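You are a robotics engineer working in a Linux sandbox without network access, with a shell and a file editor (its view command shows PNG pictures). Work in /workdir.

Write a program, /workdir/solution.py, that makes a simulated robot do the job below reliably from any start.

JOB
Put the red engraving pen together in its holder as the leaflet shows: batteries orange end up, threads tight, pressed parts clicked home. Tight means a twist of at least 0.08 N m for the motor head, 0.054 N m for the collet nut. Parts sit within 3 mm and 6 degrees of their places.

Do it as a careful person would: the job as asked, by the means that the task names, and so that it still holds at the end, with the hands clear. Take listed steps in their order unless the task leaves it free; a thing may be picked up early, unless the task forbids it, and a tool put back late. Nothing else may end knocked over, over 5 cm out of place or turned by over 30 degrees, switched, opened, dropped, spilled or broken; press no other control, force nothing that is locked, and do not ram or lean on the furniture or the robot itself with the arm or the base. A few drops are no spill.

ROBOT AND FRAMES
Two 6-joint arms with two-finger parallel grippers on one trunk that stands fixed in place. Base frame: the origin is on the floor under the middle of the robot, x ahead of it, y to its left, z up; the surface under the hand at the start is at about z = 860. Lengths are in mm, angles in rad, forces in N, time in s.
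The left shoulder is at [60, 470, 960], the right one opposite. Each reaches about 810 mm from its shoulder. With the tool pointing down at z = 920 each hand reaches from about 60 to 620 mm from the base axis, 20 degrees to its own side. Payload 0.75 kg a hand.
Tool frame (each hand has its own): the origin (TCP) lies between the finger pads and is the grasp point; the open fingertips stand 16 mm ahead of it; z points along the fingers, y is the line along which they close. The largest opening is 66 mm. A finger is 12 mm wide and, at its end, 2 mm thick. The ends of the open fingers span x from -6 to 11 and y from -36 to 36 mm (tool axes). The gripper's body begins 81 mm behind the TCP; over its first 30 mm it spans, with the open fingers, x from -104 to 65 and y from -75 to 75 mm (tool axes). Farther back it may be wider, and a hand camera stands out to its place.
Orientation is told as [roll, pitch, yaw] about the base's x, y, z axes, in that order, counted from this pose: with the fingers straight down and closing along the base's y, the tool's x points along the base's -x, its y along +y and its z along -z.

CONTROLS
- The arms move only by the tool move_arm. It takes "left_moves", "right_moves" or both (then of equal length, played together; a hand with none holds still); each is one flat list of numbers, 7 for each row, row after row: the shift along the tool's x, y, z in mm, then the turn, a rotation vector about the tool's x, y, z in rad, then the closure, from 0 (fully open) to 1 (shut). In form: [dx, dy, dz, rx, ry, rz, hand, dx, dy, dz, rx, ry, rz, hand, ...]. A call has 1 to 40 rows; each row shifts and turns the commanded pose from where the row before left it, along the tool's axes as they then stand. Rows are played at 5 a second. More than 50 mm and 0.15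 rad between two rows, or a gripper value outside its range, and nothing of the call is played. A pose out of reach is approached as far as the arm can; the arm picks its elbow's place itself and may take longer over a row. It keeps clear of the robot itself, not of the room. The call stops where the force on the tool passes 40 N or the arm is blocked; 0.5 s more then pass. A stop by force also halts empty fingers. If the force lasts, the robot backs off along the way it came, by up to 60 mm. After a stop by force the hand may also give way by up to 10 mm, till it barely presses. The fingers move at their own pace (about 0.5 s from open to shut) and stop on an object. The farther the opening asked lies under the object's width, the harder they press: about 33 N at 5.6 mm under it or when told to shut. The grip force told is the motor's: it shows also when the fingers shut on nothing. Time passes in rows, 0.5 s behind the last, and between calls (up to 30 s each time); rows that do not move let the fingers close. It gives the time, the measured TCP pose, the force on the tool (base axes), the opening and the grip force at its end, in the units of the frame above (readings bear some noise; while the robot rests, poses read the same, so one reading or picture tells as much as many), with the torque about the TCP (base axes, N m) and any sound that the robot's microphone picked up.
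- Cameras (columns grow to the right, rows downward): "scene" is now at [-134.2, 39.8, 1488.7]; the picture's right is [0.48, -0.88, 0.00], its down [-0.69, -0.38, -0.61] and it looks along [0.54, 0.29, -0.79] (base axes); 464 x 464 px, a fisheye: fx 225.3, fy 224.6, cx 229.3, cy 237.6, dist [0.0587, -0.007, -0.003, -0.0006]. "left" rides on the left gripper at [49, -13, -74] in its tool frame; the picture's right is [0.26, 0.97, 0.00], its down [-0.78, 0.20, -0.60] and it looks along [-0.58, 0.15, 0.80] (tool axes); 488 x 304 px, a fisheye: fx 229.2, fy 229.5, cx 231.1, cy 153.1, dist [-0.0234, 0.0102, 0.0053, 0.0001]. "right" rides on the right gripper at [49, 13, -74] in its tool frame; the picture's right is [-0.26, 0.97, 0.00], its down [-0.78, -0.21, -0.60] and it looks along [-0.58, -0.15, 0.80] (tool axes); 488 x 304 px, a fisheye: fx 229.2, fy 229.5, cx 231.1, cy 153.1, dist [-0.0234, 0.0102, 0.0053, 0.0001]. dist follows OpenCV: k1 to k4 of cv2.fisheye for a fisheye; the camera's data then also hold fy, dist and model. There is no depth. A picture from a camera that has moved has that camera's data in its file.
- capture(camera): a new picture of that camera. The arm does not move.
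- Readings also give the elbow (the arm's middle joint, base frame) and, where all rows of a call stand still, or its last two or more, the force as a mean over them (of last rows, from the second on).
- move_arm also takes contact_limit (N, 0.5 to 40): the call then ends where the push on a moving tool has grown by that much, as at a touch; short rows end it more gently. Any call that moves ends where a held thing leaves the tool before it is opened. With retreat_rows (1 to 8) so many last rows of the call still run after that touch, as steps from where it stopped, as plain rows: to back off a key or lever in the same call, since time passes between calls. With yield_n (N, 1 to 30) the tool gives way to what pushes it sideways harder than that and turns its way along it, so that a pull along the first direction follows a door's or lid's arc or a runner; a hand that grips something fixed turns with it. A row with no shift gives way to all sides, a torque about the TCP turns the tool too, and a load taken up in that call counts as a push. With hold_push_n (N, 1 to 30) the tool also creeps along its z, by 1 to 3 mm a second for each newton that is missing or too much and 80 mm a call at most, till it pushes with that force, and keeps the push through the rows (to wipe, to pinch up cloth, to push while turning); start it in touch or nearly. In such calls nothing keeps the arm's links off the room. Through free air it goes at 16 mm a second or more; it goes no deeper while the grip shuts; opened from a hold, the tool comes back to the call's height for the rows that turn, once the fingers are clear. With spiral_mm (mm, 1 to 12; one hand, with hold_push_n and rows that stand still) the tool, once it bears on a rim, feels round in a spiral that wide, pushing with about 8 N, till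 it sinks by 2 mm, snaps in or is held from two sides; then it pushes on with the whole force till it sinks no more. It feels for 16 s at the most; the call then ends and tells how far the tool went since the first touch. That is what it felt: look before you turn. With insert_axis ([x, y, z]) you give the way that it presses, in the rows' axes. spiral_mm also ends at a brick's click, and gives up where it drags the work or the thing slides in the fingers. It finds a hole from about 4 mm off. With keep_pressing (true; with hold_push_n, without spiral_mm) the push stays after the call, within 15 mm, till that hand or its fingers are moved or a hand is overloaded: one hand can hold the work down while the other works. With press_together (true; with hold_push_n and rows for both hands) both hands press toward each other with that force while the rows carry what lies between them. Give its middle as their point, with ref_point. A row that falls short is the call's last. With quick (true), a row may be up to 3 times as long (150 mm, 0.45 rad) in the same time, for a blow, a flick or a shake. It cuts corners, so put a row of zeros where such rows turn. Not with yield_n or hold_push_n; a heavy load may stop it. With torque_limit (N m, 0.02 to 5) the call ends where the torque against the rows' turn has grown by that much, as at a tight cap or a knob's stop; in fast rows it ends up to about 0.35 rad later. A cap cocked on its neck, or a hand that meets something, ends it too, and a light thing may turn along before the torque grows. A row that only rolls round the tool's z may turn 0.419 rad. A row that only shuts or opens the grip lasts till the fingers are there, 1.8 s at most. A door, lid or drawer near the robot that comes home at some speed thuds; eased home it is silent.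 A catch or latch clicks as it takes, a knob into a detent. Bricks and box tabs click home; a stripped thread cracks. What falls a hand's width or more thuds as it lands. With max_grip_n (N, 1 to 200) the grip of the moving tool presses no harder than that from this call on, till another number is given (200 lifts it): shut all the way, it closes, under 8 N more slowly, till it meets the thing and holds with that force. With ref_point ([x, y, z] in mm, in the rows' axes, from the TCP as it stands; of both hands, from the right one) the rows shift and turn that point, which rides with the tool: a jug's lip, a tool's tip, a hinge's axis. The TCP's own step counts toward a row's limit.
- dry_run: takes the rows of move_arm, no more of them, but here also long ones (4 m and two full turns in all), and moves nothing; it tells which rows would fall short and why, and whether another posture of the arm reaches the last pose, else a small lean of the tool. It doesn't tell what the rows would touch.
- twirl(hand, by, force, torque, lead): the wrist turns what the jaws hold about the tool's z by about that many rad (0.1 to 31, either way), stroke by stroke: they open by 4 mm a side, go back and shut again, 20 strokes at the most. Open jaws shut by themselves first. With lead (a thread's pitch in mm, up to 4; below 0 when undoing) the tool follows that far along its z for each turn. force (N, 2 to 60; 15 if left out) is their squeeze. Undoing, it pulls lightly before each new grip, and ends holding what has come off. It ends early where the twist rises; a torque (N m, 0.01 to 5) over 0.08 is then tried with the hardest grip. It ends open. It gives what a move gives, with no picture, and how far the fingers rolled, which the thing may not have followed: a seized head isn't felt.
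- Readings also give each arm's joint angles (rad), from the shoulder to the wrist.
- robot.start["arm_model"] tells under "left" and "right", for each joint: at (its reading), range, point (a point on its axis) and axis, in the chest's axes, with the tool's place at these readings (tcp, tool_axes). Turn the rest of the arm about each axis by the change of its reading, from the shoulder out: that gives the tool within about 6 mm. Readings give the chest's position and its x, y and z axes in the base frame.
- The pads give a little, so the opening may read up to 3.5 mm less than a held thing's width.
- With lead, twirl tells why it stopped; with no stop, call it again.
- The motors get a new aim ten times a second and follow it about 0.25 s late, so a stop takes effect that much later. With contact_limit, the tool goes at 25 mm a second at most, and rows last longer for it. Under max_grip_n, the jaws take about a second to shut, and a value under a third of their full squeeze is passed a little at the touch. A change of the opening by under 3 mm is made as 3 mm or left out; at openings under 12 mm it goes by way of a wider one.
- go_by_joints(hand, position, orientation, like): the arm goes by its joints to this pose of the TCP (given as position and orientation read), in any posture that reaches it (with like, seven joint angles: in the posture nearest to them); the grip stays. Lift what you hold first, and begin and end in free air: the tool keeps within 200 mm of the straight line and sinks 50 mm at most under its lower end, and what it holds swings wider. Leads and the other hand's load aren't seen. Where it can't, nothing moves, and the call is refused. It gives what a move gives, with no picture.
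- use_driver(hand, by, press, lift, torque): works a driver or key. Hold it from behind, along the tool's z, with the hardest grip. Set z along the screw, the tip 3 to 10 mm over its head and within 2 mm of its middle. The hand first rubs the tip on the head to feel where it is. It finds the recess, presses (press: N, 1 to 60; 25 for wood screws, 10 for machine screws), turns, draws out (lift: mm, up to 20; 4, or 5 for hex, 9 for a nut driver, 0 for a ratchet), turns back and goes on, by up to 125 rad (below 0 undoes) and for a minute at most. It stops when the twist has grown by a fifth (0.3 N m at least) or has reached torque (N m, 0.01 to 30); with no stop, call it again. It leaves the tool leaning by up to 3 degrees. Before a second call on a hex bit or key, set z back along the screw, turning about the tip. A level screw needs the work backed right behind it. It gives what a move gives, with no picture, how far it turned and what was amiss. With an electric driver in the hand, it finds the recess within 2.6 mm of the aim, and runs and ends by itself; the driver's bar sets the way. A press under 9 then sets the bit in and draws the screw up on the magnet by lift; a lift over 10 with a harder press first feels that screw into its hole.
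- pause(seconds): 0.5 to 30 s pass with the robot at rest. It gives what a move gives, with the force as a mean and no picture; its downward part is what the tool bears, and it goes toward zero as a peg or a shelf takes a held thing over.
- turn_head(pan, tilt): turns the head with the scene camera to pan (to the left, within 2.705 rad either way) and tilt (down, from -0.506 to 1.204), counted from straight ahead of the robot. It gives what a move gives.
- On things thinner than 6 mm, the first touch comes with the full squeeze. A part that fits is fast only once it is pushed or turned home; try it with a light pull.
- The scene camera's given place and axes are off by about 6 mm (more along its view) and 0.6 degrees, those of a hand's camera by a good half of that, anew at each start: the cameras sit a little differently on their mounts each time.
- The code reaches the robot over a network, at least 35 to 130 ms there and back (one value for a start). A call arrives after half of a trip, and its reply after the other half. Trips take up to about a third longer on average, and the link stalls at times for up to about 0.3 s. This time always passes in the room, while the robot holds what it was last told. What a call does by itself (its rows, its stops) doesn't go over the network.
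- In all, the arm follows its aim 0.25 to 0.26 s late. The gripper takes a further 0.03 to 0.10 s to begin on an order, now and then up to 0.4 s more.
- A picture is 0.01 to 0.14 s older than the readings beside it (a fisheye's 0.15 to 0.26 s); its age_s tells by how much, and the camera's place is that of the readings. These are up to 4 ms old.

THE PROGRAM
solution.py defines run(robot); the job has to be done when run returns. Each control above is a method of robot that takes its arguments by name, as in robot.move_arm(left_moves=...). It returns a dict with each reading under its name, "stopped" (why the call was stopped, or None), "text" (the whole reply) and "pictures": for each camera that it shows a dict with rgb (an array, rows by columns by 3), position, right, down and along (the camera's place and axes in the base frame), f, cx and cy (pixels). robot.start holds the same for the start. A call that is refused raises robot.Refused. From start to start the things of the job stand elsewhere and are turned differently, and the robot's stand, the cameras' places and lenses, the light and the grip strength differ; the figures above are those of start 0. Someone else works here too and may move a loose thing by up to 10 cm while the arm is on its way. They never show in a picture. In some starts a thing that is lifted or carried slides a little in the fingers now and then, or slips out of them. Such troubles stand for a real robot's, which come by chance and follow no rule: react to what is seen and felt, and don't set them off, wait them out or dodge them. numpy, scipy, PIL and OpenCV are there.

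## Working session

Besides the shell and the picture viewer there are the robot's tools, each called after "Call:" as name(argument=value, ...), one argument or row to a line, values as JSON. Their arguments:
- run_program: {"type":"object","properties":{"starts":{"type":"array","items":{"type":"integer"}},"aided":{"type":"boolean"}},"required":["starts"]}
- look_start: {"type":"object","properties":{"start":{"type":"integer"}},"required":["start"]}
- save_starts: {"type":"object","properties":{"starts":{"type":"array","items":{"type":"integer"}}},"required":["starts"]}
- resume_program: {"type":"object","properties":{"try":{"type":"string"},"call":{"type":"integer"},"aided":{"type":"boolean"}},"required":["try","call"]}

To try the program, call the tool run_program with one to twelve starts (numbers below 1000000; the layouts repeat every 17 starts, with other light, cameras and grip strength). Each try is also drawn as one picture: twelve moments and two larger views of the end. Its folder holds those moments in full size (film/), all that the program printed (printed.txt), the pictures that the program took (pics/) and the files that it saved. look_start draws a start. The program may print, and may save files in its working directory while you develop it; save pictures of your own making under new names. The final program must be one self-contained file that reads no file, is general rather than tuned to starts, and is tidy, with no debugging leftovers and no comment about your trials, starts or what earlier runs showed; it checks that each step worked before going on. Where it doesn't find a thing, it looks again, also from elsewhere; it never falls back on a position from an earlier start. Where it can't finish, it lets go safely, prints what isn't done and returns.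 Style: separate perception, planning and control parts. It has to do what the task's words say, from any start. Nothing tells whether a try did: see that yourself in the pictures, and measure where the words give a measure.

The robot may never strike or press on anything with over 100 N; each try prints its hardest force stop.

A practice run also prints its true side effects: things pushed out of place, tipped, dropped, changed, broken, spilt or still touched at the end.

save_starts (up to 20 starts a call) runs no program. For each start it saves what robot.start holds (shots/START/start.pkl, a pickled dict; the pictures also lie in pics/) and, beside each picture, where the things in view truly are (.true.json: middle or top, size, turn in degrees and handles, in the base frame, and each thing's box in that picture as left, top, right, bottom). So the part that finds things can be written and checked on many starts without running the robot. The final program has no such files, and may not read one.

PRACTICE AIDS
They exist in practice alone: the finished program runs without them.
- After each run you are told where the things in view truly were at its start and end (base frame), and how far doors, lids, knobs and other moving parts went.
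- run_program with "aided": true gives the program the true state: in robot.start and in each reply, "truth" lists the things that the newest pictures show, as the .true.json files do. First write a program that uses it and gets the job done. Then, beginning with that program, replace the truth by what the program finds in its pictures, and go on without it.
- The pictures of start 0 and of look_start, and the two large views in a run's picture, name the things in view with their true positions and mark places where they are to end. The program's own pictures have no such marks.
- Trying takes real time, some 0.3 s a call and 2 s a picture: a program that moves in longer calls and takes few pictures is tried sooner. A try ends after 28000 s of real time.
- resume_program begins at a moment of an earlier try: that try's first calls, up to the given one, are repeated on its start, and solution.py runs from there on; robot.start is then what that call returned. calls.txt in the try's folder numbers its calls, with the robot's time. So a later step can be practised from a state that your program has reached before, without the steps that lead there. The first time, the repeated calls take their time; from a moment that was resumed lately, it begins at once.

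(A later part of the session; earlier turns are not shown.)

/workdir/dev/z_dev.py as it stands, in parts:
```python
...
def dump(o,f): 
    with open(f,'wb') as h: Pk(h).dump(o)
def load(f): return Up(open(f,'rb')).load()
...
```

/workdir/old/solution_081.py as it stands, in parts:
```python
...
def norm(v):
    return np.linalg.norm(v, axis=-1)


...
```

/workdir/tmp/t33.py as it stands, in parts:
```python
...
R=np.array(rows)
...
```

View /workdir/tmp/a.png

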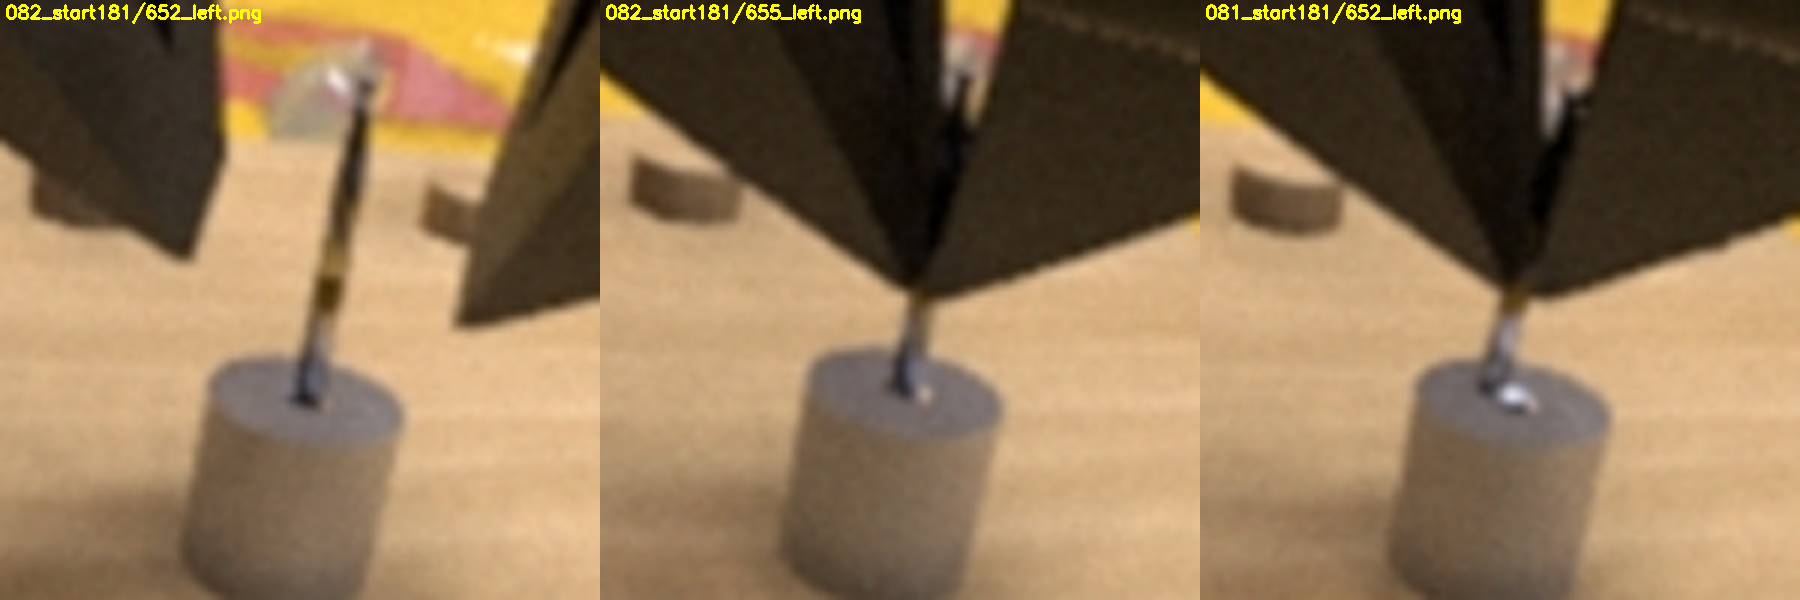

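```bash
cd /workdir && grep -n "GRIP_POINT *=" -B2 -A2 dev/*.py | cut -c1-200; grep -n "^class Gripper" -A48 dev/b_model.py | cut -c1-170; grep -n "^BOARD" -A16 dev/b_model.py | cut -c1-170
cat > solution.py <<'E'
import numpy as np,pickle
def run(robot):
    out=[]
    try:
        for n in range(40):
            r=robot.move_arm(left_moves=[0,0,0,0,0,0,1.],max_grip_n=200)
            robot.pause(seconds=.5); im=robot.capture(camera='left')['pictures']['left']['rgb']
            out.append((np.array(im)[::-1,::-1][180:250,221:291].copy(),r['left_position'],r['left_contact_force'],r['left_grip_width']))
            robot.move_arm(left_moves=[0,0,0,0,0,0,1-20/66],max_grip_n=200)
    finally: pickle.dump(out,open('out.pkl','wb'))
E
cat > tmp/p3.py <<'E'
import cv2,numpy as np,sys,pickle,glob
o=pickle.load(open(glob.glob('runs/%s*/out.pkl'%sys.argv[1])[0],'rb')); ims=[]
for i,(im,*x) in enumerate(o):
    c=cv2.resize(np.ascontiguousarray(im[5:50,12:57,::-1]),None,fx=4,fy=4,interpolation=cv2.INTER_CUBIC); cv2.putText(c,str(i),(3,14),0,.5,(0,255,255),1); ims.append(c)
    if len(sys.argv)>2: print(i,*x)
n=10
while len(ims)%n: ims.append(ims[0]*0)
cv2.imwrite('tmp/a.png',np.vstack([np.hstack(ims[i:i+n]) for i in range(0,len(ims),n)]))
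E
```

```text
dev/d_plan.py-3-# ======================================================================================================
dev/d_plan.py-4-
dev/d_plan.py:5:GRIP_POINT = np.array([3., 0., 13.])
dev/d_plan.py-6-FULL_WIDTH, FULL_SQUEEZE = 66., 200.
dev/d_plan.py-7-
267:class Gripper:
268-    """The shape of a hand in its tool frame."""
269-    FINGER = Hull([(-.7, 0, 15.4), (8.3, 0, 15.4), (-.7, 2.6, 15.4), (8.9, 2.6, 15.4), (-26, 7, -52), (19, 6.5, -48),
270-                   (20, 26, -39), (-22, 26, -39)])
271-    KNUCKLE = Box((-29, 7, -72), (29, 32, -42), trust=0)
272-    # Edges of one finger that its own camera sees: start, end, number of samples, least contrast.
273-    OUTLINE = [((-.71, .05, 15.37), (8.25, .1, 15.44), 4, 8),
274-               ((-.71, .05, 15.37), (-20.13, 5.43, -38.35), 14, 8),
275-               ((9.33, 3.13, 13.55), (19.22, 23.86, -35.07), 14, 8),
276-               ((2.62, 2.08, -1.93), (-14.41, 6.6, -50.12), 10, 1.5),
277-               ((2.62, 2.08, -1.93), (9.74, 5.56, -37.92), 10, 1.5)]
278-
279-    def __init__(self, mount):
280-        x, y, z = mount[:3, 3]
281-        self.frame = [Box((-32, -76, -103), (24, 76, -70), trust=0), Box((-107, -25, -137), (-30, 25, -85), trust=0),
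282-                      Box((-38, -32, -225), (32, 32, -100), trust=0)]
283-        self.camera = Box((20, y - 13, z - 22), (x + 19, y + 13, z + 8), trust=0)
284-        self.frame_skin = np.vstack([box.surface(22) for box in self.frame] + [self.camera.surface(14)])
285-        self.finger_skin = np.vstack([self.FINGER.surface(6), self.KNUCKLE.surface(16)])
286-
287-    @staticmethod
288-    def jaws(width):
289-        """Frames of the two fingers; the second is mirrored."""
290-        return [pose((0, side * width / 2, 0), np.diag([1., side, 1.])) for side in (1, -1)]
291-
292-    def solids(self, T, width, camera=True):
293-        """The hand's solids with their poses."""
294-        return ([(shape, T @ jaw) for jaw in self.jaws(width) for shape in (self.FINGER, self.KNUCKLE)]
295-                + [(shape, T) for shape in self.frame + [self.camera] * camera])
296-
297-    def fingers_skin(self, width):
298-        return np.vstack([apply(jaw, self.finger_skin) for jaw in self.jaws(width)])
299-
300-
173:BOARD_TOP = 9.
174-
175-# The board's frame lies on the table under its middle; each part's frame lies in the middle of its foot.
176:BOARD = [Box((-89, -177.2, 0), (89, 177.2, BOARD_TOP), spacing=12, trust=.3),
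177-         Box((-26.5, 72, BOARD_TOP), (69, 171.5, 22.7), spacing=8, trust=.5, foot=.5),
178-         Round([(0, 7.95, 16, 7.95)], [(0, 7.95), (16, 7.95)], at=(-39.9, -91.7, BOARD_TOP), spacing=4),
179-         Round([(0, 8.8, 7.8, 8.8)], [(0, 8.8), (7.8, 8.8)], at=(45, -152.7, BOARD_TOP), spacing=5, trust=.5),
180-         Round([(0, 6.6, 7.8, 6.6)], [(0, 6.6), (7.8, 6.6)], at=(-40, -152.5, BOARD_TOP), spacing=5, trust=.5)]
181-HOLDER = [Box((-44.5, -44.5, 0), (44.5, 44.5, 12), fillet=2, foot=.3),
182-          Box((-18.85, -18.85, 12), (18.85, 18.85, 41.9), spacing=4, foot=.5),
183-          Box((-11.35, -11.35, 41.85), (11.35, 11.35, 41.9), spacing=4, foot=0)]
184-HOLDER_AT = (20, 0, BOARD_TOP)
185-LEAFLET = [Hull([(x, y, z) for x, z in ((-97, 0), (38, 265), (97, 0)) for y in (-210, 210)],
186-                [(0, 1), (0, 2), (1, 3), (2, 3), (1, 5)])]
187-BACKDROP = [Box((250, -900, 0), (600, 600, 450), trust=0)]
188-
189-
190-# Shades are the log of a colour over the board's: its green, then its red and its blue less the green.
191-WOOD, YELLOW, BLACK, GLASS = (0, 0, 0), (.13, .02, -.67), (-1.25, -.04, .15), (.1, -.14, .2)
192-RED, ORANGE, GREEN = (-1.05, .78, .08), (-.73, .54, -.28), (-1.1, -.2, -.2)
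```

Call:
resume_program(
  try="081_start181",
  call=597,
)

```text
start 181: the program ran to its end; ended at 1021 s after 160 calls; force stops 0; side effects: none; picture: runs/083_start181/film.png
truly, at the start (base frame, mm): battery barrel middle [483.0, 184.0, 917.0], turned -90.0 degrees; battery middle [483.0, 239.0, 891.0], turned -90.0 degrees; battery middle [428.0, 239.0, 891.0], turned -90.0 degrees; rubber grip sleeve middle [435.0, -41.0, 883.0], turned -43.0 degrees; motor head middle [480.0, -2.0, 902.0], turned -90.0 degrees; nose ring middle [375.0, 145.0, 873.0], turned -90.0 degrees; collet nut middle [371.0, 202.0, 877.0], turned -90.0 degrees; clear guard cap middle [554.0, -67.0, 870.0], turned -118.0 degrees; pen parts board middle [435.0, 90.0, 872.0], turned -90.0 degrees; assembly holder middle [455.0, 90.0, 890.0], turned -90.0 degrees; polishing cloth middle [435.0, 396.0, 861.0], its own corners [[336.0, 503.0, 861.0], [325.0, 309.0, 861.0], [522.0, 296.0, 862.0], [533.0, 490.0, 862.0]], 100% lying open; engraving pen leaflet middle [430.0, -366.0, 993.0], turned -94.0 degrees; heart stencil middle [630.0, -85.0, 860.0], turned -94.0 degrees; leaf stencil middle [630.0, 185.0, 860.0], turned -92.0 degrees; silver polish tin lid middle [605.0, 400.0, 879.0], turned -90.0 degrees; diamond stencil middle [635.0, 50.0, 860.0], turned -88.0 degrees
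truly, at the end (base frame, mm): battery barrel middle [455.0, 88.0, 929.0], turned -95.0 degrees; rubber grip sleeve middle [455.0, 89.0, 997.0], turned -42.0 degrees; motor head middle [455.0, 88.0, 1000.0], turned -136.0 degrees; nose ring middle [455.0, 88.0, 1016.0], turned -84.0 degrees; yellow-banded burr middle [397.0, -2.0, 893.0], turned -90.0 degrees; assembly holder middle [455.0, 88.0, 890.0], turned -94.0 degrees; pen parts board middle [435.0, 88.0, 872.0], turned -90.0 degrees; engraving pen leaflet middle [430.0, -366.0, 993.0], turned -94.0 degrees; diamond stencil middle [635.0, 50.0, 860.0], turned -88.0 degrees; heart stencil middle [630.0, -85.0, 860.0], turned -94.0 degrees; top left drawer unit drawer middle [553.0, 185.0, 744.0], slid to 0.0 (shut 0.0, open 475.0); leaf stencil middle [630.0, 185.0, 860.0], turned -92.0 degrees; star stencil middle [635.0, -220.0, 860.0], turned -87.0 degrees; second left drawer unit drawer middle [553.0, 185.0, 608.0], slid to 0.0 (shut 0.0, open 475.0); polishing cloth middle [435.0, 396.0, 861.0], its own corners [[336.0, 503.0, 861.0], [325.0, 309.0, 861.0], [522.0, 296.0, 862.0], [533.0, 490.0, 862.0]], 100% lying open; air plant middle [791.0, 49.0, 1011.0], turned -90.0 degrees
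truly, parts that move: top left drawer unit drawer slides from 0 (shut) to 475 (open) mm: 0 at the start, 0 to 0 on the way, 0 at the end; second left drawer unit drawer slides from 0 (shut) to 475 (open) mm: 0 at the start, 0 to 0 on the way, 0 at the end
```

```bash
cd /workdir && python tmp/p3.py 083 v
```

```text
0 [379.6, -6.1, 913.6] [-2.0, 2.4, 5.8] 1.1
1 [379.5, -5.7, 913.5] [0.1, -2.5, -0.3] 1.1
2 [379.7, -5.6, 913.6] [0.8, -1.6, 1.0] 1.1
3 [379.8, -5.5, 913.6] [-0.1, -1.4, 0.0] 1.1
4 [380.0, -5.5, 913.7] [0.0, -2.2, -0.3] 1.1
5 [380.5, -5.4, 913.8] [0.6, -1.5, 1.1] 1.1
6 [380.4, -5.2, 913.7] [-0.2, 0.9, 0.6] 1.1
7 [380.5, -5.2, 913.7] [-0.8, 2.0, 0.1] 1.1
8 [380.7, -5.5, 913.8] [-0.8, 0.8, 1.4] 1.1
9 [380.8, -5.4, 913.9] [0.4, -2.9, 0.2] 1.1
10 [380.7, -5.3, 913.7] [-0.8, 1.2, 0.7] 1.1
11 [380.8, -5.3, 913.7] [0.1, -1.0, -0.3] 1.1
12 [380.6, -5.2, 913.5] [-1.6, 0.2, 1.9] 1.1
13 [380.7, -5.3, 913.7] [1.4, -1.8, -0.2] 1.1
14 [379.9, -4.3, 912.9] [-2.2, 2.1, 0.6] 1.1
15 [379.7, -5.0, 912.9] [-0.1, 0.3, 0.5] 1.1
16 [379.8, -5.0, 912.8] [-1.1, 3.6, 1.4] 1.1
17 [379.9, -5.1, 913.1] [-0.3, 1.3, -0.6] 1.1
18 [380.1, -5.3, 913.2] [-1.5, 1.5, 1.9] 1.1
19 [380.4, -5.2, 913.3] [1.2, -1.2, -0.4] 1.1
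20 [379.6, -5.2, 912.3] [-0.7, 0.5, 1.1] 1.1
21 [380.2, -5.3, 913.2] [-0.3, 1.6, 0.0] 1.1
22 [380.3, -5.7, 913.4] [-1.3, -1.7, 1.6] 1.1
23 [379.6, -4.9, 912.4] [-0.1, 0.3, 0.6] 1.1
24 [379.7, -5.2, 912.7] [-0.8, 2.6, -0.9] 1.1
25 [379.7, -5.3, 912.8] [-0.3, -0.8, 0.0] 1.1
26 [379.7, -5.3, 912.8] [-1.8, 2.5, 0.4] 1.1
27 [380.1, -5.6, 913.3] [0.9, -1.0, 1.3] 1.1
28 [379.7, -5.2, 912.8] [-1.3, 1.2, -0.7] 1.1
29 [379.6, -5.2, 912.8] [-0.1, 1.4, 0.0] 1.1
30 [379.7, -5.7, 912.7] [0.1, -1.0, -0.1] 1.1
31 [380.4, -5.7, 913.4] [0.0, 1.1, 0.3] 1.1
32 [380.7, -5.9, 913.9] [1.3, 1.1, -0.3] 1.1
33 [380.7, -5.6, 914.0] [0.2, 0.2, 1.6] 1.1
34 [380.9, -6.3, 914.6] [0.7, -1.5, 1.6] 1.1
35 [380.8, -5.6, 914.0] [0.1, -0.3, 0.0] 1.1
36 [380.3, -6.4, 914.7] [1.3, -1.1, 0.0] 1.1
37 [380.6, -6.1, 914.8] [0.7, -2.7, 1.8] 1.1
38 [380.2, -5.4, 914.2] [0.8, 1.1, 0.1] 1.1
39 [380.5, -6.1, 914.5] [0.3, -1.4, 0.1] 1.1
```

View /workdir/tmp/a.png

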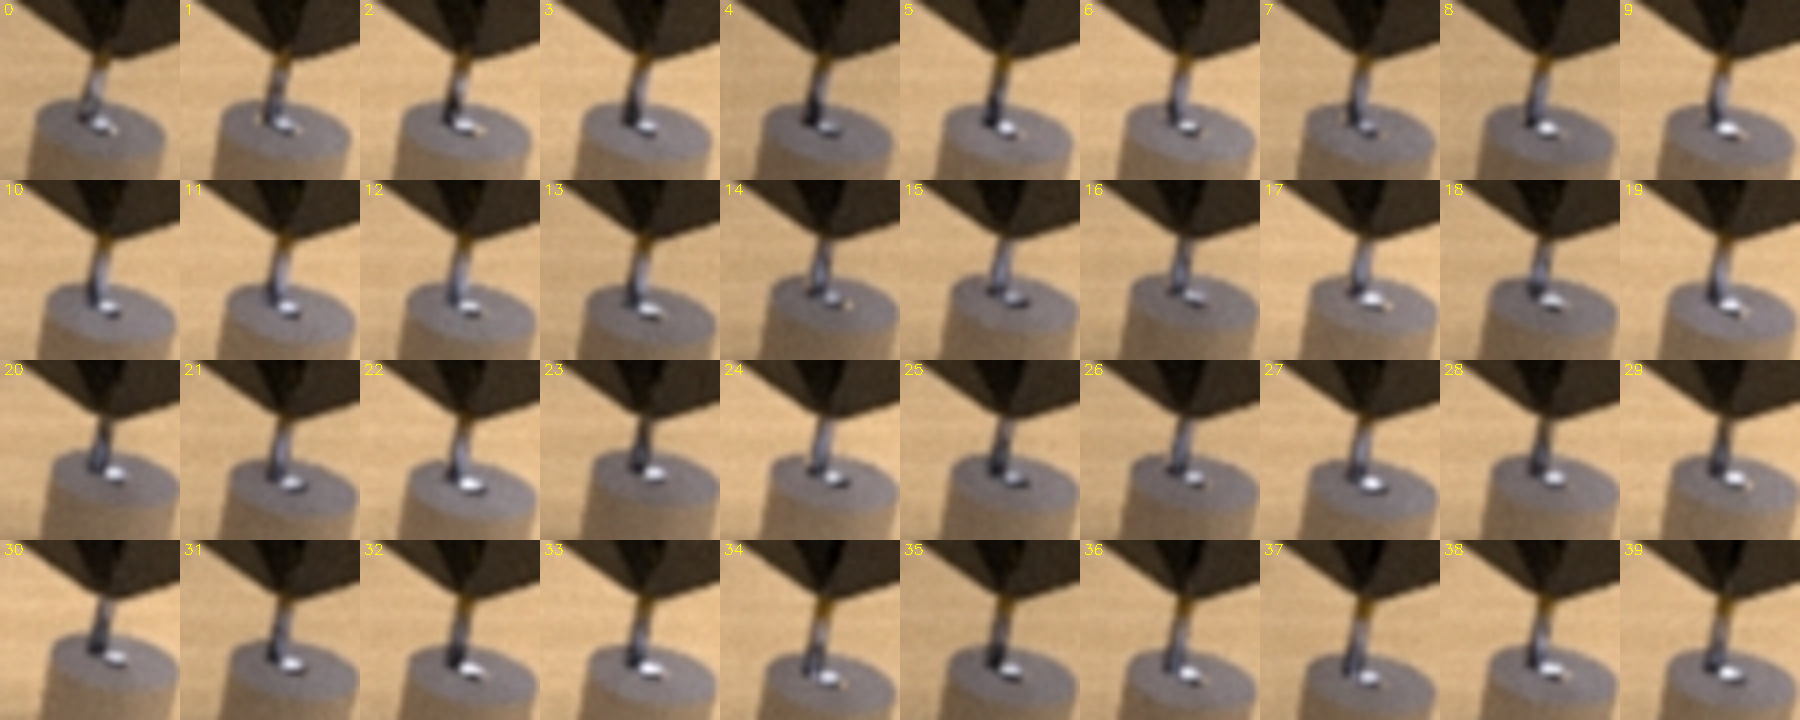

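```bash
cd /workdir
cat > tmp/e1.py <<'E'
import numpy as np,pickle
from scipy.spatial.transform import Rotation as Ro
FD=np.diag([-1,1,-1.])
def crop(robot):
    robot.pause(seconds=.5); return np.array(robot.capture(camera='left')['pictures']['left']['rgb'])[::-1,::-1][180:250,221:291].copy()
def run(robot):
    r=robot.start; R=Ro.from_euler('xyz',r['left_orientation']).as_matrix()@FD
    fw=R[:,2]*[1,1,0]; fw/=np.linalg.norm(fw); up=np.array([0,0,1.]); lf=np.cross(up,fw); A=np.array([fw,lf,up]); p0=np.array(r['left_position'])
    at=np.zeros(3); G=1-20/66; out=[]
    def go(pts,g=G,still=1):
        nonlocal at
        rows=[]
        for p in pts: p=np.array(p,float); rows+=[*(R.T@A.T@(p-at)).tolist(),0,0,0,g]; at=p
        return robot.move_arm(left_moves=rows+[0,0,0,0,0,0,g]*still,max_grip_n=200)
    try:
        for f,l in PLAN:
            go([(f,l+a,h) for a,h in((2,9),(4,15),(2,12),(0,9),(0,6),(0,3),(0,0))])
            a=robot.pause(seconds=.5); close(robot); b=robot.pause(seconds=.5)
            im=crop(robot)
            s='%2d aim %4.1f %4.1f at %s d %s dF %s w %.1f'%(len(out),f,l,np.round(A@(a['left_position']-p0),1),np.round(A@np.subtract(b['left_position'],a['left_position']),1),np.round(A@np.subtract(b['left_contact_force'],a['left_contact_force']),1),b['left_grip_width'])
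            out.append((im,s))
            go([])
    finally: pickle.dump(out,open('out.pkl','wb'))
def close(robot): robot.move_arm(left_moves=[0,0,0,0,0,0,1.],max_grip_n=200)
PLAN=[(f,l) for f in (2,3,4,1,0,-1,-2) for l in (0,.6,-.6,0)]
E
cp tmp/e1.py solution.py
```

```text
(no output)
```

Call:
resume_program(
  try="081_start181",
  call=597,
)

```text
start 181: the program ran to its end; ended at 1106 s after 196 calls; force stops 0; side effects: none; picture: runs/084_start181/film.png
truly, at the start (base frame, mm): battery barrel middle [483.0, 184.0, 917.0], turned -90.0 degrees; battery middle [483.0, 239.0, 891.0], turned -90.0 degrees; battery middle [428.0, 239.0, 891.0], turned -90.0 degrees; rubber grip sleeve middle [435.0, -41.0, 883.0], turned -43.0 degrees; motor head middle [480.0, -2.0, 902.0], turned -90.0 degrees; nose ring middle [375.0, 145.0, 873.0], turned -90.0 degrees; collet nut middle [371.0, 202.0, 877.0], turned -90.0 degrees; clear guard cap middle [554.0, -67.0, 870.0], turned -118.0 degrees; pen parts board middle [435.0, 90.0, 872.0], turned -90.0 degrees; assembly holder middle [455.0, 90.0, 890.0], turned -90.0 degrees; polishing cloth middle [435.0, 396.0, 861.0], its own corners [[336.0, 503.0, 861.0], [325.0, 309.0, 861.0], [522.0, 296.0, 862.0], [533.0, 490.0, 862.0]], 100% lying open; engraving pen leaflet middle [430.0, -366.0, 993.0], turned -94.0 degrees; heart stencil middle [630.0, -85.0, 860.0], turned -94.0 degrees; leaf stencil middle [630.0, 185.0, 860.0], turned -92.0 degrees; silver polish tin lid middle [605.0, 400.0, 879.0], turned -90.0 degrees; diamond stencil middle [635.0, 50.0, 860.0], turned -88.0 degrees
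truly, at the end (base frame, mm): battery barrel middle [456.0, 92.0, 929.0], turned -95.0 degrees; rubber grip sleeve middle [457.0, 92.0, 997.0], turned -42.0 degrees; motor head middle [456.0, 92.0, 1000.0], turned -136.0 degrees; nose ring middle [456.0, 92.0, 1016.0], turned -84.0 degrees; assembly holder middle [456.0, 92.0, 890.0], turned -94.0 degrees; pen parts board middle [436.0, 91.0, 872.0], turned -90.0 degrees; engraving pen leaflet middle [430.0, -366.0, 993.0], turned -94.0 degrees; diamond stencil middle [635.0, 50.0, 860.0], turned -88.0 degrees; heart stencil middle [630.0, -85.0, 860.0], turned -94.0 degrees; top left drawer unit drawer middle [553.0, 185.0, 744.0], slid to 0.0 (shut 0.0, open 475.0); leaf stencil middle [630.0, 185.0, 860.0], turned -92.0 degrees; star stencil middle [635.0, -220.0, 860.0], turned -87.0 degrees; second left drawer unit drawer middle [553.0, 185.0, 608.0], slid to 0.0 (shut 0.0, open 475.0); polishing cloth middle [435.0, 396.0, 861.0], its own corners [[336.0, 503.0, 861.0], [325.0, 309.0, 861.0], [522.0, 296.0, 862.0], [533.0, 490.0, 862.0]], 100% lying open; air plant middle [791.0, 49.0, 1011.0], turned -90.0 degrees; glass planter middle [800.0, 58.0, 917.0], turned -90.0 degrees
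truly, parts that move: top left drawer unit drawer slides from 0 (shut) to 475 (open) mm: 0 at the start, 0 to 0 on the way, 0 at the end; second left drawer unit drawer slides from 0 (shut) to 475 (open) mm: 0 at the start, 0 to 0 on the way, 0 at the end
```

```bash
cd /workdir && cp old/solution_081.py solution.py && python tmp/p3.py 084 v | cut -d' ' -f2-
```

```text
 0 aim  2.0  0.0 at [ 0.6  3.  -3.9] d [-0.3 -2.4  0.1] dF [-0.9  1.6  0.2] w 1.1
 1 aim  2.0  0.6 at [ 0.4  2.7 -5.1] d [-0.1 -1.5  0.2] dF [ 0.7 -1.9 -1. ] w 1.1
 2 aim  2.0 -0.6 at [ 0.3  1.6 -4.8] d [ 0.9 -0.5  0.4] dF [ 0.2 -1.4  2.3] w 1.1
 3 aim  2.0  0.0 at [ 2.4  2.4 -3.9] d [-0.9 -0.9 -0.6] dF [-3.   1.3 -1.2] w 1.1
 4 aim  3.0  0.0 at [ 3.   1.9 -4.6] d [ 0.2 -0.5  0. ] dF [-1.9  0.4  1.8] w 1.1
 5 aim  3.0  0.6 at [ 2.9  1.8 -3.9] d [-0.6 -0.4 -0.3] dF [-0.1 -0.8  2.3] w 1.1
 6 aim  3.0 -0.6 at [ 1.1  1.8 -2.8] d [ 0.1 -0.5  0.1] dF [ 2.6 -1.2  2. ] w 1.1
 7 aim  3.0  0.0 at [ 1.7  1.4 -3.6] d [ 0.1 -0.  -0.2] dF [-0.7 -0.3  3. ] w 1.1
 8 aim  4.0  0.0 at [ 1.7  1.6 -4.3] d [ 0.  -0.2 -0.1] dF [-0.6 -1.2  1.9] w 1.1
 9 aim  4.0  0.6 at [ 2.3  2.6 -3.8] d [ 0.1 -1.   0. ] dF [-0.5 -0.1  0.7] w 1.1
10 aim  4.0 -0.6 at [ 2.4  1.5 -3.8] d [-0.2 -0.  -0.6] dF [-0.8 -0.4  1.1] w 1.1
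11 aim  4.0  0.0 at [ 1.7  0.5 -2.9] d [ 0.1  0.6 -0.5] dF [-1.8  3.   1.7] w 1.1
12 aim  1.0  0.0 at [-0.3  1.6 -2.7] d [ 0.  -0.6 -0.4] dF [ 0.6 -0.7  2.6] w 1.1
13 aim  1.0  0.6 at [-1.5  0.3 -3.2] d [ 0.1  0.8 -0.7] dF [-4.9  5.1  1.1] w 1.1
14 aim  1.0 -0.6 at [-1.  -0.6 -3.7] d [-0.2  1.2 -0.4] dF [-5.2  2.4  1.1] w 1.1
15 aim  1.0  0.0 at [-1.   1.1 -5.1] d [ 0.3 -0.4 -0.1] dF [-0.6  0.7  3.3] w 1.1
16 aim  0.0  0.0 at [-1.2  1.1 -4.2] d [-0.1 -0.3 -0.2] dF [-1.3  0.4  1.7] w 1.1
17 aim  0.0  0.6 at [-1.4  2.8 -4.5] d [-0.3 -1.5 -0.4] dF [ 0.1  2.4 -0.6] w 1.1
18 aim  0.0 -0.6 at [-3.6  0.7 -5.5] d [ 0.2  0.1 -0.2] dF [1.  0.1 1.2] w 1.1
19 aim  0.0  0.0 at [-3.6  1.3 -5.7] d [ 0.  -0.2 -0.1] dF [-1.4  0.7  1. ] w 1.1
20 aim -1.0  0.0 at [-4.   1.3 -5.4] d [ 0.1 -0.2  0. ] dF [-0.2  1.1  0.4] w 1.1
21 aim -1.0  0.6 at [-4.5  2.9 -6.5] d [ 0.7 -2.   0.6] dF [ 4.1 -4.1  0.6] w 1.1
22 aim -1.0 -0.6 at [-3.5  1.  -4.9] d [-0.1 -0.2 -0.4] dF [-0.5  0.3  1.3] w 1.1
23 aim -1.0  0.0 at [-4.5  0.7 -5.3] d [ 0.4 -0.3  0. ] dF [1.2 0.  1.7] w 1.1
24 aim -2.0  0.0 at [-3.9  1.3 -2.7] d [-0.3 -0.4 -0.5] dF [-0.8  0.5  1. ] w 1.1
25 aim -2.0  0.6 at [-5.9  1.6 -4.6] d [ 0.2 -0.3 -0.4] dF [-2.   2.8  0.5] w 1.1
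26 aim -2.0 -0.6 at [-6.4  0.4 -7.3] d [ 0.2 -0.3 -0.1] dF [-2.   1.8  2.1] w 1.1
27 aim -2.0  0.0 at [-6.3  0.8 -7.9] d [-1.   0.1 -1.3] dF [-2.2  0.7 -1.9] w 0.0
```

View /workdir/tmp/a.png

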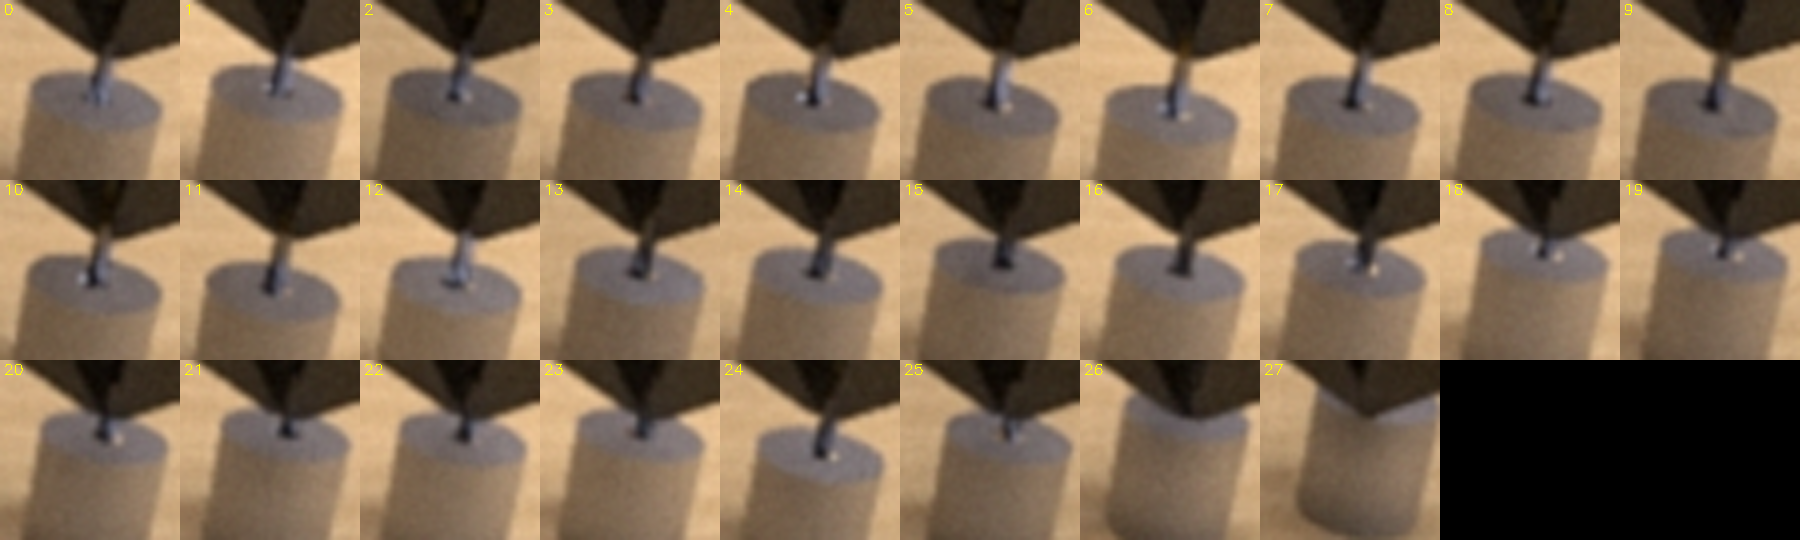

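```bash
cd /workdir && cat > tmp/e2.py <<'E'
import numpy as np,pickle
from scipy.spatial.transform import Rotation as Ro
FD=np.diag([-1,1,-1.])
def crop(robot):
    return np.array(robot.capture(camera='left')['pictures']['left']['rgb'])[::-1,::-1][185:255,221:291].copy()
def run(robot):
    r=robot.start; R=Ro.from_euler('xyz',r['left_orientation']).as_matrix()@FD
    fw=R[:,2]*[1,1,0]; fw/=np.linalg.norm(fw); up=np.array([0,0,1.]); lf=np.cross(up,fw); A=np.array([fw,lf,up]); p0=np.array(r['left_position'])
    at=np.zeros(3); G=1-20/66; out=[]; lead=np.zeros(3); last=0
    def go(pts,g=G,still=1):
        nonlocal at
        rows=[]
        for p in pts: p=np.array(p,float); rows+=[*(R.T@A.T@(p-at)).tolist(),0,0,0,g]; at=p
        return robot.move_arm(left_moves=rows+[0,0,0,0,0,0,g]*still,max_grip_n=200)
    try:
        a=robot.pause(seconds=WAIT)
        for h in PLAN:
            for k in range(6 if h!=last else 0):
                a=go([lead+(0,s,h+z) for s,z in((2,9),(4,15),(2,12),(0,9),(0,6),(0,3),(0,0))])
                e=np.array([0,0,h])-A@(a['left_position']-p0)
                if abs(e[1])<.7 and np.abs(e).max()<1: break
                lead=lead+.7*e
            last=h
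            close(robot); b=robot.pause(seconds=.5)
            s='%2d h %4.1f at %s d %s w %.1f'%(len(out),h,np.round(A@(a['left_position']-p0),1),np.round(A@np.subtract(b['left_position'],a['left_position']),1),b['left_grip_width'])
            out.append((crop(robot),s))
            a=go([])
    finally: pickle.dump(out,open('out.pkl','wb'))
def close(robot): robot.move_arm(left_moves=[0,0,0,0,0,0,1.],max_grip_n=200)
WAIT=.7
PLAN=[0]*20+[2]*10+[4]*10+[6]*10
E
cp tmp/e2.py solution.py
```

```text
(no output)
```

Call:
resume_program(
  try="081_start181",
  call=597,
)

```text
start 181: the program ran to its end; ended at 1067 s after 207 calls; force stops 0; side effects: none; picture: runs/085_start181/film.png
truly, at the start (base frame, mm): battery barrel middle [483.0, 184.0, 917.0], turned -90.0 degrees; battery middle [483.0, 239.0, 891.0], turned -90.0 degrees; battery middle [428.0, 239.0, 891.0], turned -90.0 degrees; rubber grip sleeve middle [435.0, -41.0, 883.0], turned -43.0 degrees; motor head middle [480.0, -2.0, 902.0], turned -90.0 degrees; nose ring middle [375.0, 145.0, 873.0], turned -90.0 degrees; collet nut middle [371.0, 202.0, 877.0], turned -90.0 degrees; clear guard cap middle [554.0, -67.0, 870.0], turned -118.0 degrees; pen parts board middle [435.0, 90.0, 872.0], turned -90.0 degrees; assembly holder middle [455.0, 90.0, 890.0], turned -90.0 degrees; polishing cloth middle [435.0, 396.0, 861.0], its own corners [[336.0, 503.0, 861.0], [325.0, 309.0, 861.0], [522.0, 296.0, 862.0], [533.0, 490.0, 862.0]], 100% lying open; engraving pen leaflet middle [430.0, -366.0, 993.0], turned -94.0 degrees; heart stencil middle [630.0, -85.0, 860.0], turned -94.0 degrees; leaf stencil middle [630.0, 185.0, 860.0], turned -92.0 degrees; silver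 polish tin lid middle [605.0, 400.0, 879.0], turned -90.0 degrees; diamond stencil middle [635.0, 50.0, 860.0], turned -88.0 degrees
truly, at the end (base frame, mm): battery barrel middle [455.0, 90.0, 929.0], turned -95.0 degrees; rubber grip sleeve middle [456.0, 90.0, 997.0], turned -42.0 degrees; motor head middle [455.0, 90.0, 1000.0], turned -136.0 degrees; nose ring middle [455.0, 90.0, 1016.0], turned -84.0 degrees; yellow-banded burr middle [395.0, -3.0, 893.0], turned -87.0 degrees; clear guard cap middle [554.0, -67.0, 870.0], turned -118.0 degrees; assembly holder middle [455.0, 90.0, 890.0], turned -94.0 degrees; pen parts board middle [435.0, 90.0, 872.0], turned -90.0 degrees; engraving pen leaflet middle [430.0, -366.0, 993.0], turned -94.0 degrees; diamond stencil middle [635.0, 50.0, 860.0], turned -88.0 degrees; heart stencil middle [630.0, -85.0, 860.0], turned -94.0 degrees; top left drawer unit drawer middle [553.0, 185.0, 744.0], slid to 0.0 (shut 0.0, open 475.0); leaf stencil middle [630.0, 185.0, 860.0], turned -92.0 degrees; star stencil middle [635.0, -220.0, 860.0], turned -87.0 degrees; second left drawer unit drawer middle [553.0, 185.0, 608.0], slid to 0.0 (shut 0.0, open 475.0); polishing cloth middle [435.0, 396.0, 861.0], its own corners [[336.0, 503.0, 861.0], [325.0, 309.0, 861.0], [522.0, 296.0, 862.0], [533.0, 490.0, 862.0]], 100% lying open
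truly, parts that move: top left drawer unit drawer slides from 0 (shut) to 475 (open) mm: 0 at the start, 0 to 0 on the way, 0 at the end; second left drawer unit drawer slides from 0 (shut) to 475 (open) mm: 0 at the start, 0 to 0 on the way, 0 at the end
```

```bash
cd /workdir && cp old/solution_081.py solution.py && python tmp/p3.py 085 v | cut -d' ' -f2- | paste - - 
```

```text
 0 h  0.0 at [-0.2  0.1 -0.5] d [-0.3 -0.2 -0.7] w 1.1	 1 h  0.0 at [-0.6 -0.1 -1.6] d [ 0.1 -0.  -0.2] w 1.1
 2 h  0.0 at [-0.4  1.  -2. ] d [-0.5 -1.1 -0.3] w 1.1	 3 h  0.0 at [-1.3 -0.7 -3. ] d [ 0.1  0.3 -0.2] w 1.1
 4 h  0.0 at [-1.2 -0.6 -3.3] d [-0.2  0.5 -0.2] w 1.1	 5 h  0.0 at [-1.3 -0.2 -3.8] d [-0.  -0.1 -0.2] w 1.1
 6 h  0.0 at [-1.4 -0.3 -4.1] d [ 0.1 -0.  -0.2] w 1.1	 7 h  0.0 at [-1.4 -0.3 -4.4] d [ 0.   0.  -0.2] w 1.1
 8 h  0.0 at [-1.4 -0.3 -4.7] d [-0.1  0.1 -0.2] w 1.1	 9 h  0.0 at [-1.1  0.3 -4.4] d [-0.2 -0.6 -0.1] w 1.1
10 h  0.0 at [-2.2 -0.2 -5.9] d [ 0.1 -0.2  0.1] w 1.1	11 h  0.0 at [-3.  -0.6 -6.1] d [0.6 0.3 0.5] w 1.1
12 h  0.0 at [-2.2  0.3 -5.5] d [-0.2 -0.4 -0.2] w 1.1	13 h  0.0 at [-1.5 -0.2 -5. ] d [ 0.  -0.2  0. ] w 1.1
14 h  0.0 at [-1.7 -0.6 -5.3] d [0.1 0.1 0.1] w 1.1	15 h  0.0 at [-2.2 -0.4 -5.7] d [0.1 0.1 0.1] w 1.1
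16 h  0.0 at [-2.5 -0.6 -6.1] d [0.2 0.2 0. ] w 1.1	17 h  0.0 at [-2.6 -0.6 -6.6] d [ 0.1  0.3 -0.1] w 1.1
18 h  0.0 at [-1.6  0.1 -5.5] d [-0.1 -0.3 -0.1] w 1.1	19 h  0.0 at [-1.9 -0.4 -5.9] d [-0.  -0.1  0. ] w 1.1
20 h  2.0 at [-0.5 -0.7  2.2] d [-0.  -0.1 -0.3] w 1.1	21 h  2.0 at [-0.8 -0.5  0.9] d [0.3 0.1 0. ] w 1.1
22 h  2.0 at [-1.5 -0.7 -0.2] d [0.8 0.4 0.7] w 1.1	23 h  2.0 at [-0.6 -0.2  0.5] d [-0.4  0.  -0.5] w 1.1
24 h  2.0 at [-0.8 -0.1  0. ] d [-0.5 -0.3 -0.6] w 1.1	25 h  2.0 at [-1.3 -0.4 -0.8] d [ 0.2 -0.1  0.2] w 1.1
26 h  2.0 at [-2.1  0.2 -2. ] d [ 0.  -0.6  0.2] w 1.1	27 h  2.0 at [-2.3 -0.4 -1.8] d [-0.2 -0.1 -0.1] w 1.1
28 h  2.0 at [-1.5 -1.4 -1. ] d [-0.1  0.8 -0.5] w 1.1	29 h  2.0 at [-1.7 -0.7 -1.7] d [0.1 0.1 0.1] w 1.1
30 h  4.0 at [0.4 0.3 4.9] d [ 0.3 -0.7 -0.4] w 1.1	31 h  4.0 at [ 1.  -1.8  4.7] d [ 0.1  1.6 -0.2] w 1.1
32 h  4.0 at [ 1.3 -0.2  4.8] d [ 0.   0.  -0.2] w 1.1	33 h  4.0 at [ 0.6 -0.1  3.9] d [ 0.3 -0.4  0.2] w 1.1
34 h  4.0 at [ 0.8 -0.6  4. ] d [-0.3 -0.2 -0.9] w 1.1	35 h  4.0 at [ 0.6 -0.7  3. ] d [ 0.   0.  -0.1] w 1.1
36 h  4.0 at [ 0.6 -0.7  2.9] d [ 0.   0.  -0.1] w 1.1	37 h  4.0 at [ 0.6 -0.7  2.7] d [-0.1  0.1 -0.1] w 1.1
38 h  4.0 at [ 0.6 -0.7  2.5] d [-0.2  0.3  0.1] w 1.1	39 h  4.0 at [ 0.4 -1.3  2.5] d [ 0.2  0.7 -0.1] w 1.1
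40 h  6.0 at [ 0.4 -0.2  6.6] d [-0.  -0.1  0. ] w 1.1	41 h  6.0 at [-0.3 -0.7  5.4] d [0.1 0.1 0.4] w 1.1
42 h  6.0 at [ 0.  -1.7  5.8] d [ 0.2  1.  -0.2] w 1.1	43 h  6.0 at [ 0.2 -1.5  5.4] d [-1.1  0.8 -1.4] w 1.1
44 h  6.0 at [-0.6  0.2  4.4] d [-0.1 -0.2 -0.1] w 1.1	45 h  6.0 at [-0.8 -0.8  3.9] d [ 0.4 -0.   0.1] w 1.1
46 h  6.0 at [-0.7 -0.6  3.8] d [ 0.   0.  -0.1] w 1.1	47 h  6.0 at [-0.8 -0.6  3.5] d [ 0.1 -0.2 -0.1] w 1.1
48 h  6.0 at [-1.2 -0.7  3. ] d [ 0.8 -0.1  1. ] w 1.1	49 h  6.0 at [-0.6 -0.7  3.8] d [-0.  -0.1 -0.2] w 1.1
```

View /workdir/tmp/a.png

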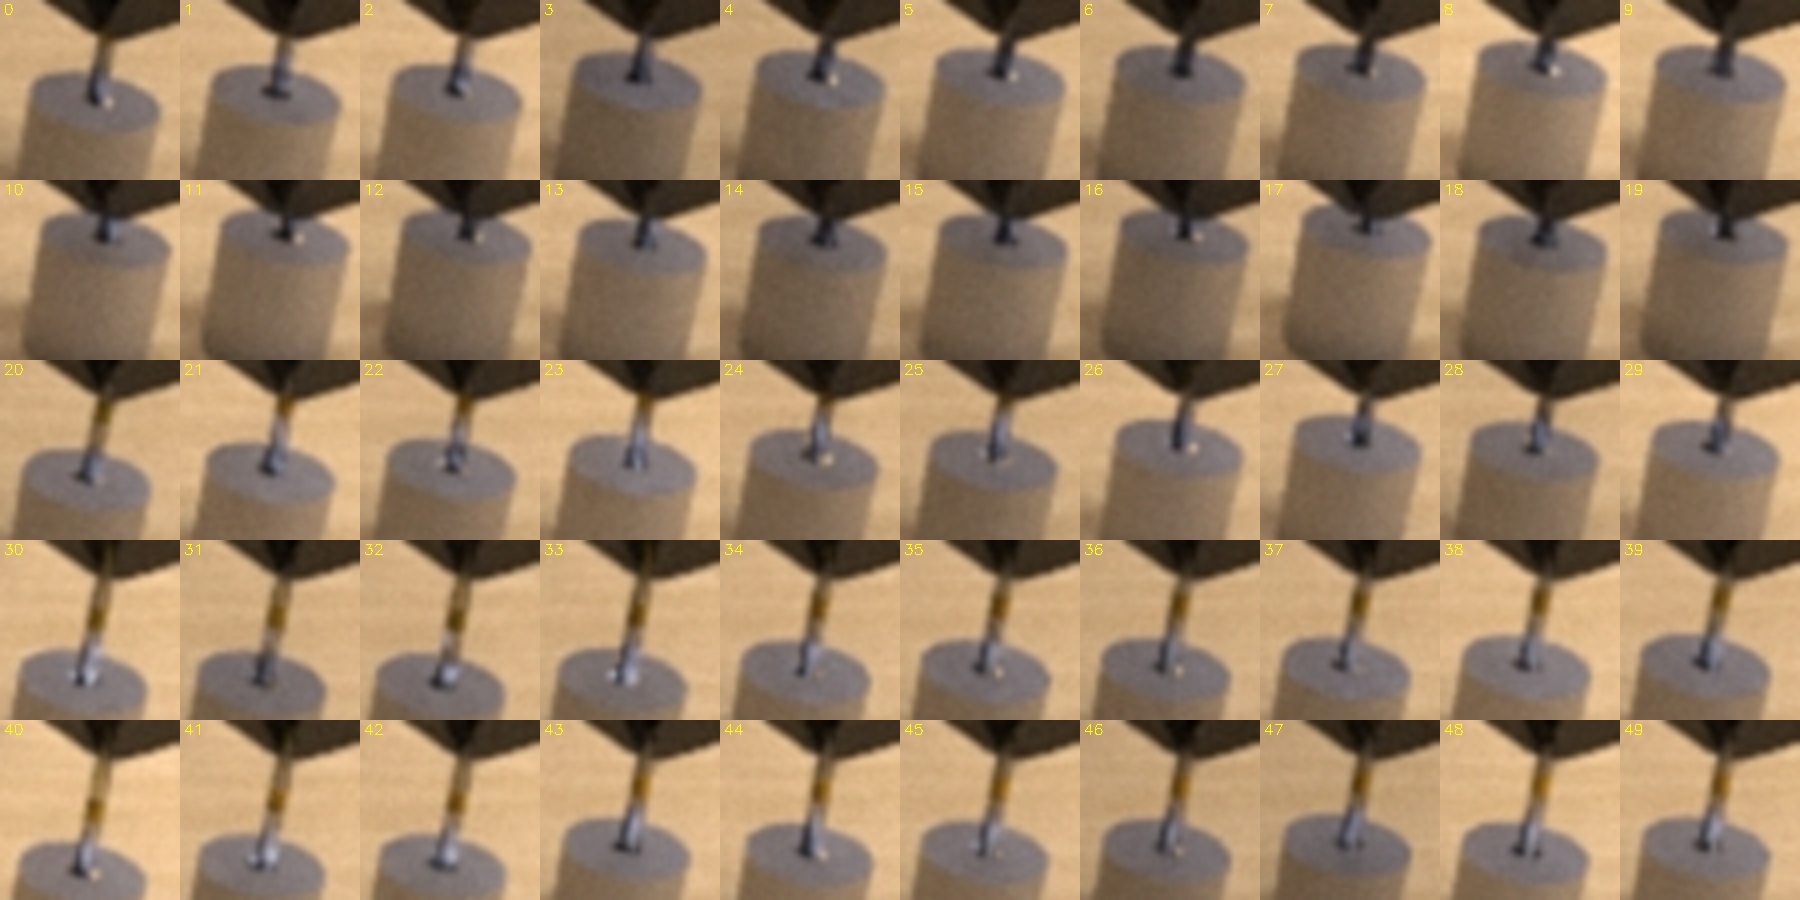

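```bash
cd /workdir && for n in 34 35; do echo "#### x$n"; cat dev/x$n.py | cut -c1-200; done; for r in 066 067 068; do echo "== $r"; grep -v '^ *$' runs/${r}_start150/printed.txt | cut -c1-150 | tail -22; done
```

```text
#### x34
def main(robot):
    # the belief about the holder is shifted, as if someone had moved it
    J=resume(robot,'061_start123',5); LIMIT[0]=6
    H=J.place.holder; H.place=shifted(H.place@pose(R=rot_z(15*DEG)),np.array([-40,-45,0]))
    J.do(STEPS[5]); tr('holder','ring')
#### x35
def main(robot):
    # forced drops: the fingers open once just after the lift
    LIMIT[0]=14; k=int(round(robot.start['left_position'][0]*10+robot.start['right_position'][1]*10))
    names=[s.part for s in STEPS]; todo={names[i] for i in {0:(0,5),1:(1,7),2:(3,8),3:(2,6)}[k%4]}; print('DROPS',todo)
    take=Job.take
    def take2(J,part,step,base):
        take(J,part,step,base)
        if part.name in todo:
            todo.remove(part.name); a=part.carrier
            with contextlib.suppress(Trouble): a.glide(shifted(a.pose,unit((base.point(0)-a.pose[:3,3])*[1,1,0])*25+UP*10))
            a.set_width(step.opening); a.set_width(0); robot.capture(camera=a.side); print('FORCED DROP'); tr(part.name.split()[-1]); raise Trouble('dropped')
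    Job.take=take2
    _run(robot)
== 066
Trouble with the burr: something seems to have been moved.
Traceback (most recent call last):
  File "solution.py", line 2256, in run
    try: main(REC)
         ~~~~^^^^^
  File "solution.py", line 2283, in main
    J.do(STEPS[6])
    ~~~~^^^^^^^^^^
  File "solution.py", line 2198, in g
    try: r=f(*a,**k)
           ~^^^^^^^^
  File "solution.py", line 1882, in do
    self.recover(part, step, base, isinstance(trouble, BadGrip))
    ~~~~~~~~~~~~^^^^^^^^^^^^^^^^^^^^^^^^^^^^^^^^^^^^^^^^^^^^^^^^
  File "solution.py", line 2197, in g
    state=before(*a,**k) if before else None; n0=REC.n if REC else 0; t0=time.process_time()
          ~~~~~~^^^^^^^^
  File "solution.py", line 2248, in _rec
    if LIMIT[0]<0: raise RuntimeError('too many troubles')
                   ^^^^^^^^^^^^^^^^^^^^^^^^^^^^^^^^^^^^^^^
RuntimeError: too many troubles
END calls 702 t=1010 real 167
== 067
d [-0.7 -1.8 -0. ] [-0.5 -1.8  0.4]
1 [335.9, -53.5, 909.5] [-2.7, 8.3, 2.0]
568-570 look burr 0.42 l:0.39/0.42[-0.1  0.3  0.2] mv0.5/0.8
d [-0.9 -1.9 -1. ]
2 [336.9, -54.6, 909.7] [-3.9, 12.8, 5.6]
571-573 look burr 0.47 l:0.40/0.47[-0.4  0.8 -0.4] mv0.1/0.1
d [-1.4 -1.7 -0.7]
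3 [338.1, -56.4, 909.6] [-5.0, 11.7, 4.2]
574-576 look burr 0.43 l:0.36/0.43[-0.7  1.4 -0.2] mv0.2/0.2
d [-2.  -1.3 -0.4]
4.5 [339.3, -59.0, 909.3] [-4.2, 13.5, 3.3]
577-579 look burr 0.51 l:0.35/0.51[-0.7  2.2  0.1] mv0.3/0.4
d [-2.3 -1.  -0.1]
579-581 rise STUCK
the left hand is held down
END calls 583 t=848 real 35
== 068
EXP e 1.7 nest 1.90 burr 1.69 after 0.20 up 5.2 F -5.0 [(1.0, 30.2, 1.6)]
684-690 align [ 0.1 -0.2 -0.7]
690-692 look burr 0.43 l:0.40/0.43[-0.1 -0.  -0.6] mv0.8/0.2
692-693 set_width width 1.0
EXP e -1.7 nest -1.47 burr -1.50 after 0.21 up 5.6 F -5.3 [(1.0, 29.7, 1.6)]
696-704 align [0.8 0.8 0.6]
704-706 look burr 0.40 l:0.38/0.40[-0.2  0.1 -0.4] mv0.7/0.1
706-707 set_width width 1.0
EXP e 2.0 nest 0.90 burr 1.08 after 0.62 up 4.6 F -5.5 [(1.0, 30.4, 1.6)]
710-712 align [0.1 0.1 0.1]
712-714 look burr 0.46 l:0.39/0.46[-0.2  0.1 -0.6] mv0.5/0.1
714-715 set_width width 1.0
EXP e -2.0 nest -2.01 burr -1.94 after -0.68 up 6.1 F -4.4 [(1.0, 30.2, 1.5)]
718-726 align [ 0.  -1.1 -0.8]
726-728 look burr 0.40 l:0.39/0.40[ 0.1  0.5 -0.3] mv0.4/0.6
728-729 set_width width 1.0
EXP e 2.5 nest 3.90 burr 3.68 after 1.48 up 5.2 F -3.8 [(1.0, 30.4, 1.5)]
732-740 align [-1.  -0.2  1. ]
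740-742 look burr 0.42 l:0.38/0.42[-0.8 -1.2 -0.4] mv0.5/0.2
742-743 set_width width 1.0
EXP e -2.5 nest -3.01 burr -2.94 after -0.73 up 4.4 F -4.6 [(1.0, 30.3, 1.6)]
END calls 746 t=1161 real 326
```

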